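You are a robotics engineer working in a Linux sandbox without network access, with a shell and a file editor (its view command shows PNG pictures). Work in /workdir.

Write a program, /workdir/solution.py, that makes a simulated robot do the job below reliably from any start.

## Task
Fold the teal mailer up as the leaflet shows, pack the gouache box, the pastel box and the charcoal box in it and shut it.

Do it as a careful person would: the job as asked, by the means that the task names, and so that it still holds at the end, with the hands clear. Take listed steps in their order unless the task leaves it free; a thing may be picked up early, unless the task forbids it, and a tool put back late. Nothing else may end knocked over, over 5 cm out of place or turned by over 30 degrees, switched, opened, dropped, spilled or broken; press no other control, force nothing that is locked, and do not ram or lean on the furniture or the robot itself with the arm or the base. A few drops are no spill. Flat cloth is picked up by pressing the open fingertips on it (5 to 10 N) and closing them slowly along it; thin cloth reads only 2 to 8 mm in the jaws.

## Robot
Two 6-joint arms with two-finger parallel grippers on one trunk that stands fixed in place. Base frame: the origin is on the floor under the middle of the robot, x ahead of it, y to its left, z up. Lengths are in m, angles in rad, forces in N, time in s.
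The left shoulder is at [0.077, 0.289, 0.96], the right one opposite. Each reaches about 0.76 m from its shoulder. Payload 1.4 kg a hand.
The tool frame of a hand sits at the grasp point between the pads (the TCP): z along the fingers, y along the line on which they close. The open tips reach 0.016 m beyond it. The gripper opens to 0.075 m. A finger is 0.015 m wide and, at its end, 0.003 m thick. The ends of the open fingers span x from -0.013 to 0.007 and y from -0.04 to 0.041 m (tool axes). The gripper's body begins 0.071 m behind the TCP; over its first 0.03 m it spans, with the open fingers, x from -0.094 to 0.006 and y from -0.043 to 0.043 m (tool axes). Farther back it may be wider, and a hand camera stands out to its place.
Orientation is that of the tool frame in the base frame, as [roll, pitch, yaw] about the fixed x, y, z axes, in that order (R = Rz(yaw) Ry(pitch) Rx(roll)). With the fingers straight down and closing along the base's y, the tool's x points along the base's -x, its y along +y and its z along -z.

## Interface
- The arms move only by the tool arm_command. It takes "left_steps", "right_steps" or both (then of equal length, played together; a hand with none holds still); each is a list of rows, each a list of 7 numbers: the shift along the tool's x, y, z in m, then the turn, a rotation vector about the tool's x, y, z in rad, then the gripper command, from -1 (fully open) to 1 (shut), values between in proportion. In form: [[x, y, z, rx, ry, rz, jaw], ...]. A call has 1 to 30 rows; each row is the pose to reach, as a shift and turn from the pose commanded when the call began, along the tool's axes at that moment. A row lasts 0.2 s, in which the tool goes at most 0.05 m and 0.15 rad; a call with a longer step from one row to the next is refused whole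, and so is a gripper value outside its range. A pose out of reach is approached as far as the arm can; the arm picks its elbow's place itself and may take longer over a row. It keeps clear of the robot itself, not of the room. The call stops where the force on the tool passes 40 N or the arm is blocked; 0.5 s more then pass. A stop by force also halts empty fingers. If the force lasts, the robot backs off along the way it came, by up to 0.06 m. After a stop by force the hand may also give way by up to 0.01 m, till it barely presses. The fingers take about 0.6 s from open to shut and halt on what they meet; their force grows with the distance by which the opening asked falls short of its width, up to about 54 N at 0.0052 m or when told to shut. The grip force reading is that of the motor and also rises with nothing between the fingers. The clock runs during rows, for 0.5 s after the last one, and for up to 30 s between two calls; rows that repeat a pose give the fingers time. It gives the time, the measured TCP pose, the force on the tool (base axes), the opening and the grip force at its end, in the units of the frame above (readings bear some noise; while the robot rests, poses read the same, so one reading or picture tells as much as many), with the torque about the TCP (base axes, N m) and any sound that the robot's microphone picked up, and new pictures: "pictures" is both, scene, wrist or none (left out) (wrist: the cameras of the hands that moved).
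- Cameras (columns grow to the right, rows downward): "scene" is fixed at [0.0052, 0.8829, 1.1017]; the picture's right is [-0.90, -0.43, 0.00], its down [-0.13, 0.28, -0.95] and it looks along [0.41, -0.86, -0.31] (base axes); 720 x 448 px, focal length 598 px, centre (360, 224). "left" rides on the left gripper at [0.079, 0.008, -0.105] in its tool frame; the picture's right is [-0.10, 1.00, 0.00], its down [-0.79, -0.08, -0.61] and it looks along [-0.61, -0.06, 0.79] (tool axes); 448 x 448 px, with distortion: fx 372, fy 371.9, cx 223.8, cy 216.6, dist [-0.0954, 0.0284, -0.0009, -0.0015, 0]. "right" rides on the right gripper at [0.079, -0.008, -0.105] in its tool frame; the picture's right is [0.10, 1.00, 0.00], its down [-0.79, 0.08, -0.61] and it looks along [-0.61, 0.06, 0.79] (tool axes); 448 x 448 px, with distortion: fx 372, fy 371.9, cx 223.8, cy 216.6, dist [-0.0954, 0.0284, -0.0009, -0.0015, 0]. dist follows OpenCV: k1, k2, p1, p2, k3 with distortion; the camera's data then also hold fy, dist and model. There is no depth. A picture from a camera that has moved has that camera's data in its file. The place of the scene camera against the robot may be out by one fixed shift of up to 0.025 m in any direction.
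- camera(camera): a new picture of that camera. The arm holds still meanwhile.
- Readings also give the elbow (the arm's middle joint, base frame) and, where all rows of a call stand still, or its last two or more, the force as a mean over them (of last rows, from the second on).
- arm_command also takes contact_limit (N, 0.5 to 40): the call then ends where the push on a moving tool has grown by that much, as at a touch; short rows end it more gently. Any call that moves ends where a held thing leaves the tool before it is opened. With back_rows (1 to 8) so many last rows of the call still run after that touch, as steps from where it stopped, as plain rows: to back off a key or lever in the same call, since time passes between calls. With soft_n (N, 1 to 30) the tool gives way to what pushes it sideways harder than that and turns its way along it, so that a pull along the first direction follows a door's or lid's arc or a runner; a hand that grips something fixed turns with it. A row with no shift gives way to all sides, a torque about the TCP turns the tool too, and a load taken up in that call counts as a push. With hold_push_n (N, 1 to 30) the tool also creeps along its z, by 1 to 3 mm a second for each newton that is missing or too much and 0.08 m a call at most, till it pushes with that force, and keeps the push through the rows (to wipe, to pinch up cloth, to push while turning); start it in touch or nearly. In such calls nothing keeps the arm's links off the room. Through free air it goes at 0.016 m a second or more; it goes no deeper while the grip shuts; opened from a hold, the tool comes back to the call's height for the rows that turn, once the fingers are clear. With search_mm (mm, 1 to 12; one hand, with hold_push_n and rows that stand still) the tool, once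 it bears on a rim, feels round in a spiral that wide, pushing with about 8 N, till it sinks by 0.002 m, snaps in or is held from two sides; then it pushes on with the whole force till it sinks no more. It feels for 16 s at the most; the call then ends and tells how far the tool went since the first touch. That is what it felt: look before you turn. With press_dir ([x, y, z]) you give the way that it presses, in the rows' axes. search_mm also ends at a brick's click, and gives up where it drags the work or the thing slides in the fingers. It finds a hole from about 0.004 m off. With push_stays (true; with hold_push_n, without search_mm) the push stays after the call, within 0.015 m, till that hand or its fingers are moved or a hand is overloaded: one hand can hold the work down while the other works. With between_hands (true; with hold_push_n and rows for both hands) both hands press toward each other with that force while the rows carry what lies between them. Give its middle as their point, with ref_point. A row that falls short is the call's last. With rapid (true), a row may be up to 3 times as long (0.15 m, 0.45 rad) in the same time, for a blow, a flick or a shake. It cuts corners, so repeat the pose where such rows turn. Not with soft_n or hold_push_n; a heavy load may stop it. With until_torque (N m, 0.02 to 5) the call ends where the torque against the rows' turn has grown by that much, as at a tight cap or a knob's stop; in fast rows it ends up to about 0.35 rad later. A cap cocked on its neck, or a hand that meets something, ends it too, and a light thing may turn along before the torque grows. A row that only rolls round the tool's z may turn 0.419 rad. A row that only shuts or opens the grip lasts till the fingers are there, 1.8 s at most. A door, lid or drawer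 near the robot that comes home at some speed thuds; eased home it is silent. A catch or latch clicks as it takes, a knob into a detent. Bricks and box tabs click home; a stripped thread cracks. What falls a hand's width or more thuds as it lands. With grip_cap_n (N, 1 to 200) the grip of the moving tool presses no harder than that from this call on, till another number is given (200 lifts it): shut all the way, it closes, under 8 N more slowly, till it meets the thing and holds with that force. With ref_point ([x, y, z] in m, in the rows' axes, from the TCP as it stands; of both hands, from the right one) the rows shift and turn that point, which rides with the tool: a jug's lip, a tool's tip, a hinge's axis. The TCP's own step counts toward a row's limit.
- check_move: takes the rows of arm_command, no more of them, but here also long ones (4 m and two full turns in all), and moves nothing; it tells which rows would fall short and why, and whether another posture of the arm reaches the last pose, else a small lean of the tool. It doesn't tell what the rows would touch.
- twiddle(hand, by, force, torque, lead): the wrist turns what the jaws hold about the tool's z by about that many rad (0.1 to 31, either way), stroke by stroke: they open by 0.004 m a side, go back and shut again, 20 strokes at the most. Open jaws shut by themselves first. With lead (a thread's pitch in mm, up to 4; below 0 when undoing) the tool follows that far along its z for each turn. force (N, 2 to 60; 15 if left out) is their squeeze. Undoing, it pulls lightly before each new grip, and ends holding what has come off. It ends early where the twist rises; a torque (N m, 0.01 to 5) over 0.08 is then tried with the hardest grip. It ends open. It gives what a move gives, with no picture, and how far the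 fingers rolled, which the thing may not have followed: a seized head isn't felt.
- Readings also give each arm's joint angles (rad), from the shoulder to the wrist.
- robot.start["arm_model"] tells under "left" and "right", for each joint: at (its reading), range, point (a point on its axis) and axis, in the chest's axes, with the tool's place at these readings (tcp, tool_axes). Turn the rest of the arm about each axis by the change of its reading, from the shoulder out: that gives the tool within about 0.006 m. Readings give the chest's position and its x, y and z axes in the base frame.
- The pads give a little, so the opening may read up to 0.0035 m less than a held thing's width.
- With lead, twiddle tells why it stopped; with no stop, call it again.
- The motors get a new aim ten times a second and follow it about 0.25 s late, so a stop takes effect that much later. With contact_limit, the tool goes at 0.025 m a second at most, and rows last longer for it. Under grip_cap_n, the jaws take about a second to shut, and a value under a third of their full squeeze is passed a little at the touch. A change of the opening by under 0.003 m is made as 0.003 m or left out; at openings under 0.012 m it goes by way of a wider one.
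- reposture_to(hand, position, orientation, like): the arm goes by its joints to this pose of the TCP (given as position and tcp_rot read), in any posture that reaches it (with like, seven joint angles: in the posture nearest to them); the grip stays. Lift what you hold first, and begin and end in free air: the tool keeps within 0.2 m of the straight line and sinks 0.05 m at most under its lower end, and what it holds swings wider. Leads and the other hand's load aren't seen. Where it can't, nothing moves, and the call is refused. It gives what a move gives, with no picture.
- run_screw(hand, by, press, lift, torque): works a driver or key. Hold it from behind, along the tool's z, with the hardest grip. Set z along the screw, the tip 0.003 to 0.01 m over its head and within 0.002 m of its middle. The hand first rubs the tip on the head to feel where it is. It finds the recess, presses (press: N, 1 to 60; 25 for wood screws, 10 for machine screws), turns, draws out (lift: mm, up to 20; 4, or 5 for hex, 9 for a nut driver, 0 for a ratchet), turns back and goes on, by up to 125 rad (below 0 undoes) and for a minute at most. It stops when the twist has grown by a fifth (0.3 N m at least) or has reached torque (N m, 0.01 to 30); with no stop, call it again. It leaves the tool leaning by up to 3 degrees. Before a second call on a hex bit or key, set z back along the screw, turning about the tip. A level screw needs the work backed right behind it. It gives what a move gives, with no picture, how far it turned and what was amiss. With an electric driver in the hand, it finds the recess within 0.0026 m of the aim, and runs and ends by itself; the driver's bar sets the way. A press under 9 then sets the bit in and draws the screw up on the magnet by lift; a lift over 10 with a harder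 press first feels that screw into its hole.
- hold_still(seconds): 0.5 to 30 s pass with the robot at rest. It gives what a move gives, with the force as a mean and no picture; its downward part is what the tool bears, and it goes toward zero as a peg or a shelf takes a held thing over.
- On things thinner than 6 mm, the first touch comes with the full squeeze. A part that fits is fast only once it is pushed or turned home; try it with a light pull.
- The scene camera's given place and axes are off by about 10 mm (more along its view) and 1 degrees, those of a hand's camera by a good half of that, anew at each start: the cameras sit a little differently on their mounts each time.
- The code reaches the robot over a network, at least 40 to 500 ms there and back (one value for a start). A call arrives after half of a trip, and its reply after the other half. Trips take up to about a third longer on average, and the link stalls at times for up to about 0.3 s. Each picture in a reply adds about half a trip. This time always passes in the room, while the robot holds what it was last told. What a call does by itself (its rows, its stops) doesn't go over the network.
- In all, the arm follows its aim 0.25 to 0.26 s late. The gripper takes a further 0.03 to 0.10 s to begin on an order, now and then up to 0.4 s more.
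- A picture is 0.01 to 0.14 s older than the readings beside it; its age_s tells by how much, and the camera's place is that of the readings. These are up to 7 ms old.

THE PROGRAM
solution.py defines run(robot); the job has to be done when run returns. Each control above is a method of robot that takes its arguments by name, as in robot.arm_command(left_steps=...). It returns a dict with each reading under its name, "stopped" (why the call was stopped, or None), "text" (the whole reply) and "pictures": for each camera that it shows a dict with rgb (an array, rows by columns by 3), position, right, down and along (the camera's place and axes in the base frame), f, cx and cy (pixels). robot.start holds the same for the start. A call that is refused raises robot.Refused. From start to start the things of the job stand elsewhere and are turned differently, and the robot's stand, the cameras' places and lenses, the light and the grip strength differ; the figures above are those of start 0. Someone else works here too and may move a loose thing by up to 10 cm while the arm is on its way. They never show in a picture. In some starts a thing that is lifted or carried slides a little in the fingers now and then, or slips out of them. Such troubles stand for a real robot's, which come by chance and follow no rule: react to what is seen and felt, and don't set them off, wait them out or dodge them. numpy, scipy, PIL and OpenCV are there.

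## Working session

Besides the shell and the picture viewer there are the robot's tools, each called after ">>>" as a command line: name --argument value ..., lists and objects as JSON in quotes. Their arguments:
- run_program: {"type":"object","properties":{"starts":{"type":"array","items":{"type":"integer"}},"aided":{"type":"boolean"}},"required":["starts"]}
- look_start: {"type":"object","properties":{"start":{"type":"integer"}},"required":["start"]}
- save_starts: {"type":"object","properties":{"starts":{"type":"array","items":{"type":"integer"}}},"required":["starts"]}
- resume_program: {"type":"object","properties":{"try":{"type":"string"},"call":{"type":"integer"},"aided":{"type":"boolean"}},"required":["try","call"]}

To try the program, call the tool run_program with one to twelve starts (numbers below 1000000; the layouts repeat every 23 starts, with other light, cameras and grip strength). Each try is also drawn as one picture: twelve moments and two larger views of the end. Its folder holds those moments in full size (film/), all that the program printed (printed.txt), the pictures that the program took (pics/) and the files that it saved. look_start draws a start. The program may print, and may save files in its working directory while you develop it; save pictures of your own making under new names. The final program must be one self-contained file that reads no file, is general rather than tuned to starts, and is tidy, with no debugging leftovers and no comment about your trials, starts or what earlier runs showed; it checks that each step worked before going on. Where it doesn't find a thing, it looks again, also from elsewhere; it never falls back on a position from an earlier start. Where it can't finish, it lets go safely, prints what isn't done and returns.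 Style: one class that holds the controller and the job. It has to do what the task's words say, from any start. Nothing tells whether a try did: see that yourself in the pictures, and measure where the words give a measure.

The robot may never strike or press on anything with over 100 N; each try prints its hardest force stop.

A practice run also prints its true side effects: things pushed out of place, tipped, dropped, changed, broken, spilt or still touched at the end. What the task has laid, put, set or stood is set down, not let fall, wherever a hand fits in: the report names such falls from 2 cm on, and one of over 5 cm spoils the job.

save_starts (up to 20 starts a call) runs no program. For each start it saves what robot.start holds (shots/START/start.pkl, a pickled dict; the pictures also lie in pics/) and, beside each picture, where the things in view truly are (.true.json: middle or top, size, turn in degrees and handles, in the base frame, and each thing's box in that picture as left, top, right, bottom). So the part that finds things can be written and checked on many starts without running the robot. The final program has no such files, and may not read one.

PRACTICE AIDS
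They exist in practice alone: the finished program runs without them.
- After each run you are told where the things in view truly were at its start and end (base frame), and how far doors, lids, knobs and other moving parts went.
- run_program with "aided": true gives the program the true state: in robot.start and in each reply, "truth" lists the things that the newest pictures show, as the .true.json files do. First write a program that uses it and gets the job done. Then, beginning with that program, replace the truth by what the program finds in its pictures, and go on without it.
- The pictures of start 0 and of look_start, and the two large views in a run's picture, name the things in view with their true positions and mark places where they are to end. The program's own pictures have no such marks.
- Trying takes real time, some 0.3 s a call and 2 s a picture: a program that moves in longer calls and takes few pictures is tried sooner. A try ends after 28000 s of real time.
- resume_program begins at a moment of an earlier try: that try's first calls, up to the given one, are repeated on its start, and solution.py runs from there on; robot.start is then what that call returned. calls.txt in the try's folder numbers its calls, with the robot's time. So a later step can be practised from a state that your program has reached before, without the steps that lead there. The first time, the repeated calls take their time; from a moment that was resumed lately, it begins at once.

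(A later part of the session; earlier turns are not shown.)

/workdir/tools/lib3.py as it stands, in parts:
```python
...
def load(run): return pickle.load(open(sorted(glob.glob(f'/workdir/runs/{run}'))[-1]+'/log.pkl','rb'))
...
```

```bash
cd /workdir && sed -n 1,220p dev/ctl.py | cut -c1-200 | sed -n 60,220p; cat tools/des2.py; python3 -c "
import json;d=json.load(open('shots/0/pics/000_scene.true.json')) if __import__('os').path.exists('shots/0/pics/000_scene.true.json') else None
print(d if d is None else [ (t['name'], {k:v for k,v in t.items() if k not in ('name','box')}) for t in (d if isinstance(d,list) else d['things'])][:40])" | cut -c1-2500
```

```text
        if 'left_position' in r or 'right_position' in r:
            self.reply = {**self.reply, **r}
        self.note(r)
        return r

    def read(self, hand):
        return np.array(self.reply[hand + "_position"]), Rotation.from_euler("xyz", self.reply[hand + "_tcp_rot"]).as_matrix()

    def where(self, hand):
        p, R = self.belief.true_pose(hand, *self.read(hand))
        return Key(p + R @ TIP, R, self.reply[hand + '_gripper_width'], self.jaw[hand], np.zeros(3))

    def order(self, hand, k):
        p, R = self.belief.pose_to_read(hand, k.tip - k.R @ TIP, k.R)
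        q, m = solve_arm(hand, p, R)
        if k.force.any():
            points, axes, _, _ = chain(hand, q)
            q = q + np.cross(axes, p + R @ TIP - points) @ k.force / STIFFNESS
            p, R = chain(hand, q)[2:]
            m = min(m, solve_arm(hand, p, R)[1])
        if m < 0: raise RuntimeError(f'{hand} out of reach {q} {m}')
        return p, R

    def play(self, paths, **options):
        count = max(map(len, paths.values()))
        paths = {h: rows + rows[-1:] * (count - len(rows)) for h, rows in paths.items()}
        poses = {h: [self.order(h, k) for k in rows] for h, rows in paths.items()}
        lead = max(int(max(np.linalg.norm(rows[0][0] - self.command[h][0]) / .045, np.linalg.norm(turn_vector(self.command[h][1].T @ rows[0][1])) / .14)) for h, rows in poses.items())
        for h in poses if lead else ():
            (p0, R0), (p1, R1) = self.command[h], poses[h][0]
            poses[h] = [(p0 + (p1 - p0) * t, R0 @ turn(turn_vector(R0.T @ R1) * t)) for t in np.arange(1, lead + 1) / (lead + 1)] + poses[h]
            paths[h] = paths[h][:1] * lead + paths[h]
        count += lead
        pictures, loose = options.pop('pictures', 'none'), options.pop('loose', 3)
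        k = 0
        while k < count:
            n = min(30, count - k)
            for h in poses:
                for i in range(n):
                    if np.linalg.norm(turn_vector(self.command[h][1].T @ poses[h][k + i][1])) > 1.6:
                        n = max(i, 1); break
            steps = {}
            for h in poses:
                p0, R0 = self.command[h]
                steps[h + '_steps'] = [[*map(float, R0.T @ (p - p0)), *map(float, turn_vector(R0.T @ R)), float(row.jaw)] for (p, R), row in zip(poses[h][k:k + n], paths[h][k:k + n])]
            k += n
            r = self.call('arm_command', **steps, **options, pictures=pictures if k == count else 'none')
            short = [key for key in r if 'reach' in key]
            for h in poses:
                self.command[h], self.aim[h], self.jaw[h] = poses[h][k - 1], paths[h][k - 1], paths[h][k - 1].jaw
            if r['stopped'] and 'held thing left' in r['stopped'] and loose > 0:
                self.say('(left)'); aims = dict(self.aim); row = int(r['stopped'].split('row ')[1].split()[0])
                for h in HANDS: self.command[h] = self.read(h)
                return self.play({h: paths[h][k - n + row - 1:] if h in paths else [aims[h]] for h in HANDS}, pictures=pictures, loose=loose - 1, **options)
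            if r['stopped'] or short:
                self.say('STOP', self.calls, r['stopped'], [(key[:5], r[key][:90]) for key in short])
                for h in (HANDS if r['stopped'] else poses): self.command[h], self.aim[h] = self.read(h), self.where(h)
                break
        return r

    def rows(self, hand, keys, speed=0.12, spin=0.55, hold=0):
        a, out = self.aim[hand], []
        for b in keys:
            rv = turn_vector(a.R.T @ b.R)
            n = int(np.ceil(5 * max(0.01, np.linalg.norm(b.tip - a.tip) / speed, np.linalg.norm(rv) / spin, np.linalg.norm(b.force - a.force) / 25)))
            for t in np.arange(1, n + 1) / n:
                w = a.width + (b.width - a.width) * t
                out.append(Key(a.tip + (b.tip - a.tip) * t, a.R @ turn(rv * t), w, b.jaw if 1 in (a.jaw, b.jaw) else 1 - 2 * w / OPENING, a.force + (b.force - a.force) * t))
            a = b
        return out + out[-1:] * hold

    def move(self, hand, *keys, speed=0.12, spin=0.55, hold=0, exact=0, **options):
        r = self.play({hand: self.rows(hand, keys, speed, spin, hold)}, **options)
        for _ in range(exact):
            miss = keys[-1].tip - self.where(hand).tip
            if np.linalg.norm(miss) < 0.002: break
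            r = self.play({hand: self.rows(hand, [self.aim[hand]._replace(tip=self.aim[hand].tip + miss)], .05)})
        return r

    def shift(self, hand, d, **kw):
        k = self.aim[hand]
        return self.move(hand, k._replace(tip=k.tip + d, force=np.zeros(3)), **kw)

    def swing(self, hand, goal, **options):
        a, b = solve_arm(hand, *self.command[hand])[0], solve_arm(hand, *self.order(hand, goal))[0]
        p, R = chain(hand, a + (b - a) * np.linspace(0, 1, 21)[:, None])[2:]
        n = int(np.ceil(20 * max(np.linalg.norm(np.diff(p, axis=0), axis=1).max() / 0.04, np.linalg.norm(turn_vector(np.swapaxes(R[:-1], 1, 2) @ R[1:]), axis=1).max() / 0.13)) or 1)
        poses = [self.belief.true_pose(hand, *chain(hand, a + (b - a) * k / n)[2:]) for k in range(1, n + 1)]
        return self.play({hand: [goal._replace(tip=p + R @ TIP, R=R) for p, R in poses]}, **options)

    def view(self, hand, r=None):
        r = r or self.call('camera', camera=hand)
        return View(hand, r['pictures'][hand], *self.read(hand), self.reply[hand + '_gripper_width'])

    def blind(self, v):
        dark = ((v.teal < .15) & (v.light < .33 * np.percentile(v.light, 95))).astype(np.uint8)
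        return cv2.dilate(cv2.morphologyEx(dark, cv2.MORPH_OPEN, np.ones((7, 7))), np.ones((3, 3))).astype(np.float32)

    def K(self, *a, **kw):
        return moved(key(*a, **kw), *self.belief.mailer())

    def M(self, p):
        o, A = self.belief.mailer(); return (p - o) @ A / MM

    def sync(self):
        if 'teal mailer' not in self.fresh: self.call('camera', camera='scene')
        t = self.truth['teal mailer']
        self.belief.place_mailer(*t['centre'][:2], t['yaw'] * DEG, 0.0005, 0.005)

    def checkpoint(self, name):
        pickle.dump({k: (v.__dict__ if k == 'belief' else {h: tuple(x) for h, x in v.items()} if k == 'aim' else v) for k, v in self.__dict__.items() if k not in ('robot', 'log', 'out', 'snaps')}, ope
        self.say('checkpoint', name, self.calls)

    def restore(self, path):
        d = pickle.load(open('/workdir/runs/' + path + '.ck', 'rb')); self.belief.__dict__.update(d.pop('belief')); self.__dict__.update(d)
        self.aim = {h: Key(*x) for h, x in d['aim'].items()} if 'aim' in d else {h: self.where(h) for h in HANDS}

    def tips(self, tag, *hands):
        s = f'{tag} #{self.calls}'; Q = self.belief.mailer()[1]
        f = lambda v: ','.join(f'{x:.0f}' for x in v)
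        for h in hands:
            k = self.where(h); y = k.R[:, 1] * (k.width / 2 + MM)
            a = Rotation.from_matrix(Q.T @ k.R @ DOWN).as_euler('ZYX', degrees=True) * (1, -1, 1)
            s += f' {h[0]}:' + (f'L{f(self.M(k.tip + y))} R{f(self.M(k.tip - y))}' if k.width > .008 else f(self.M(k.tip))) + f' A{f(a)} w{k.width * 1000:.1f} g{self.reply[h + "_grasp_force"]:.0f} F{f
        t = self.truth['teal mailer']
        s += f' | {f(self.M(np.array(t["centre"])))} y{t["yaw"] - self.belief.x[POSE][5] / DEG:.0f} t{t["tilt"]} '
        seen = self.__dict__.setdefault('shown', {})
        for n, t in sorted(self.truth.items()):
            if abs(t.get('now', 0) - seen.get(n, 0)) > 0.9:
                s += ''.join(w[0] for w in n.split()) + f'={t["now"]:.0f} '; seen[n] = t['now']
        self.say(s)

    def angle(self, name):
        if name not in self.fresh: self.call('camera', camera='scene')
        return self.truth[name]['now']

    def save(self):
        pickle.dump(self.log, open('log.pkl', 'wb')); self.snap(); pickle.dump(self.snaps, open('snaps.pkl', 'wb'))

    def pose(self):
        t = self.truth['teal mailer']
        return f"pose {t['centre']} {t['yaw']} tilt {t['tilt']}"

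    def park(self, h, up=.86):
        if self.aim[h].tip[2] < up: self.shift(h, UP * (up - self.aim[h].tip[2]))
        self.swing(h, key(0, (280, 360 * SIDE[h], 920), (0,), self.aim[h].width * 1000))

    def stiffness(self, hand, k):
        points, axes, _, _ = chain(hand, solve_arm(hand, k.tip - k.R @ TIP, k.R)[0])
        J = np.cross(axes, k.tip - points)
        return np.linalg.inv(J.T @ (J / STIFFNESS[:, None]))

    def trace(self, hand, steps, speed=.06, gain=.7, tag=None, also=(), **options):
        extra = np.zeros(3)
        for n, (k, Q) in enumerate(steps):
            Q = self.belief.mailer()[1] @ Q
            r = self.move(hand, k._replace(force=k.force + Q @ extra), speed=speed, pictures='scene' if tag and n % 2 == (len(steps) - 1) % 2 else 'none', **options)
            miss = k.tip - self.where(hand).tip
            if tag and n % 2 == (len(steps) - 1) % 2: self.tips(f'{tag}{n} m{(miss @ Q / MM).round()} x{extra.round()}', hand, *also)
            if r['stopped']: raise RuntimeError('stopped')
            extra = np.clip(extra + gain * Q.T @ self.stiffness(hand, k) @ miss, -12, 12)
import sys; sys.path.insert(0,'/workdir/tools'); from lib2 import *
exec(open('/workdir/dev/ctl.py').read().split('class Ctl')[0]); exec(open('/workdir/dev/keys.py').read())
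np.set_printoptions(precision=1)
PART=['tip']*24+['finger']*36+['root']*10+['plate']*16+['motor']*3+['stalk']*3+['cam','j5a','j5b','wrist','j4','j45','fore1','fore2','fore3','fore4','elbow']
def joints(h,k,x,y,yaw):
    Q=about(2,np.radians(yaw)); o=np.stack(np.broadcast_arrays(x,y,TABLE_Z),-1)
    return solve_arm(h,o+Q@(k.tip-k.R@TIP),Q@k.R)
def platform(B):
    d=np.stack([B[...,0]-.157, np.abs(B[...,2]-.847)-.047],-1)
    return (np.linalg.norm(np.maximum(d,0),axis=-1)+np.minimum(d.max(-1),0)-BODY_RADII)[...,:-3].min(-1)
def leaflet(B,x0=.585,y1=.02):
    d=np.stack([(x0-B[...,0])*.8+(B[...,2]-TABLE_Z)*.6, B[...,1]-y1],-1)
    return (np.linalg.norm(np.maximum(d,0),axis=-1)+np.minimum(d.max(-1),0)-BODY_RADII).min(-1)
def puzzle(B):
    d=np.stack([.44-B[...,1], B[...,2]-TABLE_Z-.025],-1)
    return (np.linalg.norm(np.maximum(d,0),axis=-1)+np.minimum(d.max(-1),0)-BODY_RADII).min(-1)
def room(h,keys,x,y,yaw):
    m=9
    for k in keys:
        q,mm=joints(h,k,x,y,yaw); B=body_balls(h,q,k.width)
        m=np.minimum(m,np.minimum(mm,np.minimum(platform(B)-.015,np.minimum(leaflet(B),puzzle(B)))*10))
    return m
def gapmap(kl,kr,x,y,yaw,names=False):
    a,b=[body_balls(h,joints(h,k,x,y,yaw)[0],k.width)[...,24:,:] for h,k in (('left',kl),('right',kr))]; r=BODY_RADII[24:]
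    G=np.sqrt(np.maximum((a*a).sum(-1)[...,:,None]+(b*b).sum(-1)[...,None,:]-2*a@np.swapaxes(b,-1,-2),0))-r[:,None]-r
    if names: i,j=np.unravel_index(G.argmin(),G.shape); return round(G.min()/MM),PART[i+24],PART[j+24]
    return G.min((-1,-2))
def both(L,R,x,y,yaw,s=1):
    if s<0: L,R=[mirrored(k,-1) for k in R],[mirrored(k,-1) for k in L]
    m=np.minimum(room('left',L,x,y,yaw),room('right',R,x,y,yaw))
    for a in L:
        for b in R: m=np.minimum(m,(gapmap(a,b,x,y,yaw)-.02)*10)
    return m
XS,YS=np.arange(.34,.501,.02),np.arange(.20,-.121,-.04)
def chart(fn,yaws):
    X,Y=np.meshgrid(XS,YS,indexing='ij'); M=[fn(X,Y,X*0+a) for a in yaws]
    print('     '+' '.join(f'{a:<9}' for a in yaws), ' (y .20..-.12)')
    for i in range(len(XS))[::-1]:
        if any((m[i]>.03).any() for m in M): print(f'{XS[i]:.2f} '+' '.join(''.join('.' if v<.03 else '-' if v<.1 else str(min(9,int(v*10))) for v in m[i]) for m in M))
def gap(k,angles,skip=(),first=0):
    B=(k.tip+(BALLS+BALL_TRAVEL*k.width-TIP)@k.R.T)[first:]; r=BALL_RADII[first:]; best=((B[:,2]-r).min(),'table','')
    for n,(R,t) in panel_frames({a:v*DEG for a,v in angles.items()}).items():
        g=panel_gap(n,(B-t)@R)-r
        if n not in skip: best=min(best,(g.min(),n,PART[first+g.argmin()]))
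    return round(best[0]/MM),*best[1:]
[('teal mailer', {'centre': [0.401, 0.204, 0.742], 'size': [0.196, 0.118, 0.003], 'yaw': -21.0, 'tilt': 0, 'foot_top_z': [0.74, 0.743]}), ('gouache box', {'centre': [0.476, -0.061, 0.748], 'size': [0.085, 0.05, 0.017], 'yaw': 106.0, 'tilt': 0, 'foot_top_z': [0.74, 0.757]}), ('teal mailer inside', {'top': [0.403, 0.208, 0.743], 'size': [0.152, 0.091], 'yaw': -21.0}), ('pastel box', {'centre': [0.519, -0.226, 0.748], 'size': [0.1, 0.048, 0.017], 'yaw': -174.0, 'tilt': 0, 'foot_top_z': [0.74, 0.757]}), ('charcoal box', {'centre': [0.324, -0.243, 0.748], 'size': [0.125, 0.032, 0.016], 'yaw': 154.0, 'tilt': 0, 'foot_top_z': [0.74, 0.756]}), ('teal mailer front wall', {'centre': [0.368, 0.118, 0.742], 'moves': 'turns', 'axis': [-0.93, 0.36, 0.0], 'pivot': [0.38, 0.149, 0.742], 'now': -0.0, 'shut_open': [90.0, 0.0]}), ('teal mailer left front ear', {'centre': [0.255, 0.163, 0.742], 'handles': [[0.238, 0.174, 0.742]], 'moves': 'turns', 'axis': [0.36, 0.93, 0.0], 'pivot': [0.279, 0.151, 0.742], 'now': -0.0, 'shut_open': [90.0, 0.0]}), ('teal mailer left outer wall', {'centre': [0.278, 0.252, 0.742], 'moves': 'turns', 'axis': [0.36, 0.93, 0.0], 'pivot': [0.31, 0.239, 0.742], 'now': -0.1, 'shut_open': [90.0, 0.0]}), ('teal mailer left wall top', {'centre': [0.244, 0.265, 0.742], 'moves': 'turns', 'axis': [0.36, 0.93, 0.0], 'pivot': [0.247, 0.264, 0.742], 'now': -0.0, 'shut_open': [90.0, 0.0]}), ('teal mailer right front ear', {'centre': [0.482, 0.075, 0.742], 'handles': [[0.502, 0.071, 0.742]], 'moves': 'turns', 'axis': [-0.36, -0.93, 0.0], 'pivot': [0.456, 0.083, 0.742], 'now': -0.0, 'shut_open': [90.0, 0.0]}), ('teal mailer left inner wall', {'centre': [0.21, 0.278, 0.741], 'handles': [[0.186, 0.287, 0.741]], 'moves': 'turns', 'axis': [0.36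, 0.93, 0.0], 'pivot': [0.241, 0.266, 0.741], 'now': -0.0, 'shut_open': [90.0, 0.0]}), ('teal mailer back wall', {'centre': [0.435, 0.29, 0.742], 'moves': 'turns', 'axis': [0.93, -0.36, 0.0], 'pivot': [0.423, 0.259, 0.742], 'now': -0.1, 'shut_open': [90.0, 0.0]}), ('teal mailer right outer wall', {'centre': [0.524, 0.156, 0.742], 'moves': 'turns', 'axis': [-0.36, -0.93, 0.0], 'pivot': [0.493, 0.169, 0.742], 'now': -0.0, 'shut_open': [90.0, 0.0]}), ('teal mailer left back ear', {'centre': [0.321, 0.333, 0.742], 'handles': [[0.3, 0.337, 0.742]], 'moves': 'turns', 'axis': [0.36, 0.93, 0.0], 'pivot': [0.346, 0.325, 0.742], 'now': -0.0, 'shut_open': [90.0, 0.0]}), ('teal mailer right wall top', {'centre': [0.559, 0.143, 0.742], 'moves
```

View /workdir/start0/pics/000_scene.png

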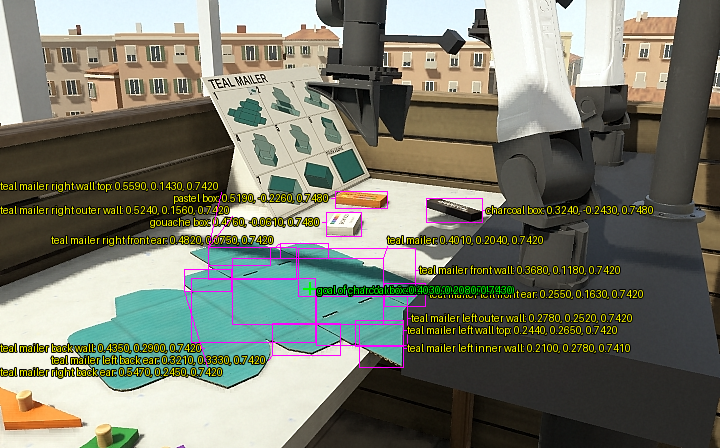

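```bash
cd /workdir && ls runs/049_start1/pics runs/048_start1/pics runs/050_start1/pics 2>/dev/null | grep -v json | grep -v scene | head; ls runs/054_start1 runs/054_start1/film; cat runs/054_start1/printed.txt | tail -5; sed -n 1,58p dev/ctl.py | grep -n "def key" -A12 | head -30
```

```text
runs/048_start1/pics:

runs/049_start1/pics:
410_right.png
421_right.png
437_right.png

runs/050_start1/pics:
455_right.png
runs/054_start1:
calls.txt
film
film.png
log.pkl
log.txt
pics
printed.txt
snaps.pkl
solution.py

runs/054_start1/film:
00_828s.png
01_847s.png
02_848s.png
03_848s.png
04_857s.png
05_863s.png
06_866s.png
07_870s.png
08_871s.png
09_872s.png
10_906s.png
11_907s.png
6:def key(finger, uvz, angles, width, jaw=None, push=0.0):
7-    R = hand_axes(*angles) if np.ndim(angles) == 1 else angles
8-    return Key(np.array(uvz, float) * MM - finger * R[:, 1] * (width / 2 + 1) * MM, R, width * MM,
9-               1 - 2 * width / 75 if jaw is None else jaw, -push * UP if np.ndim(push) == 0 else np.array(push, float))
10-
11-
12-def moved(k, o, Q):
13-    return k._replace(tip=o + Q @ k.tip, R=Q @ k.R, force=Q @ k.force)
14-
15-
16-def arc(name, flat, **angles):
17-    R, t = panel_frames({k.replace('_', ' '): v * DEG for k, v in angles.items()})[name]
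18-    return (R @ (np.array(flat, float) * MM) + t) / MM
```

```bash
cd /workdir && python3 -c "
import cv2,numpy as np
a=[cv2.imread(f) for f in ('runs/049_start1/pics/410_right.png','runs/050_start1/pics/455_right.png')]
b=cv2.imread('runs/054_start1/film/00_828s.png'); b=cv2.resize(b,None,fx=448/b.shape[0],fy=448/b.shape[0])
cv2.imwrite('view/a.png',np.hstack(a+[b]))"
```

```text
(no output)
```

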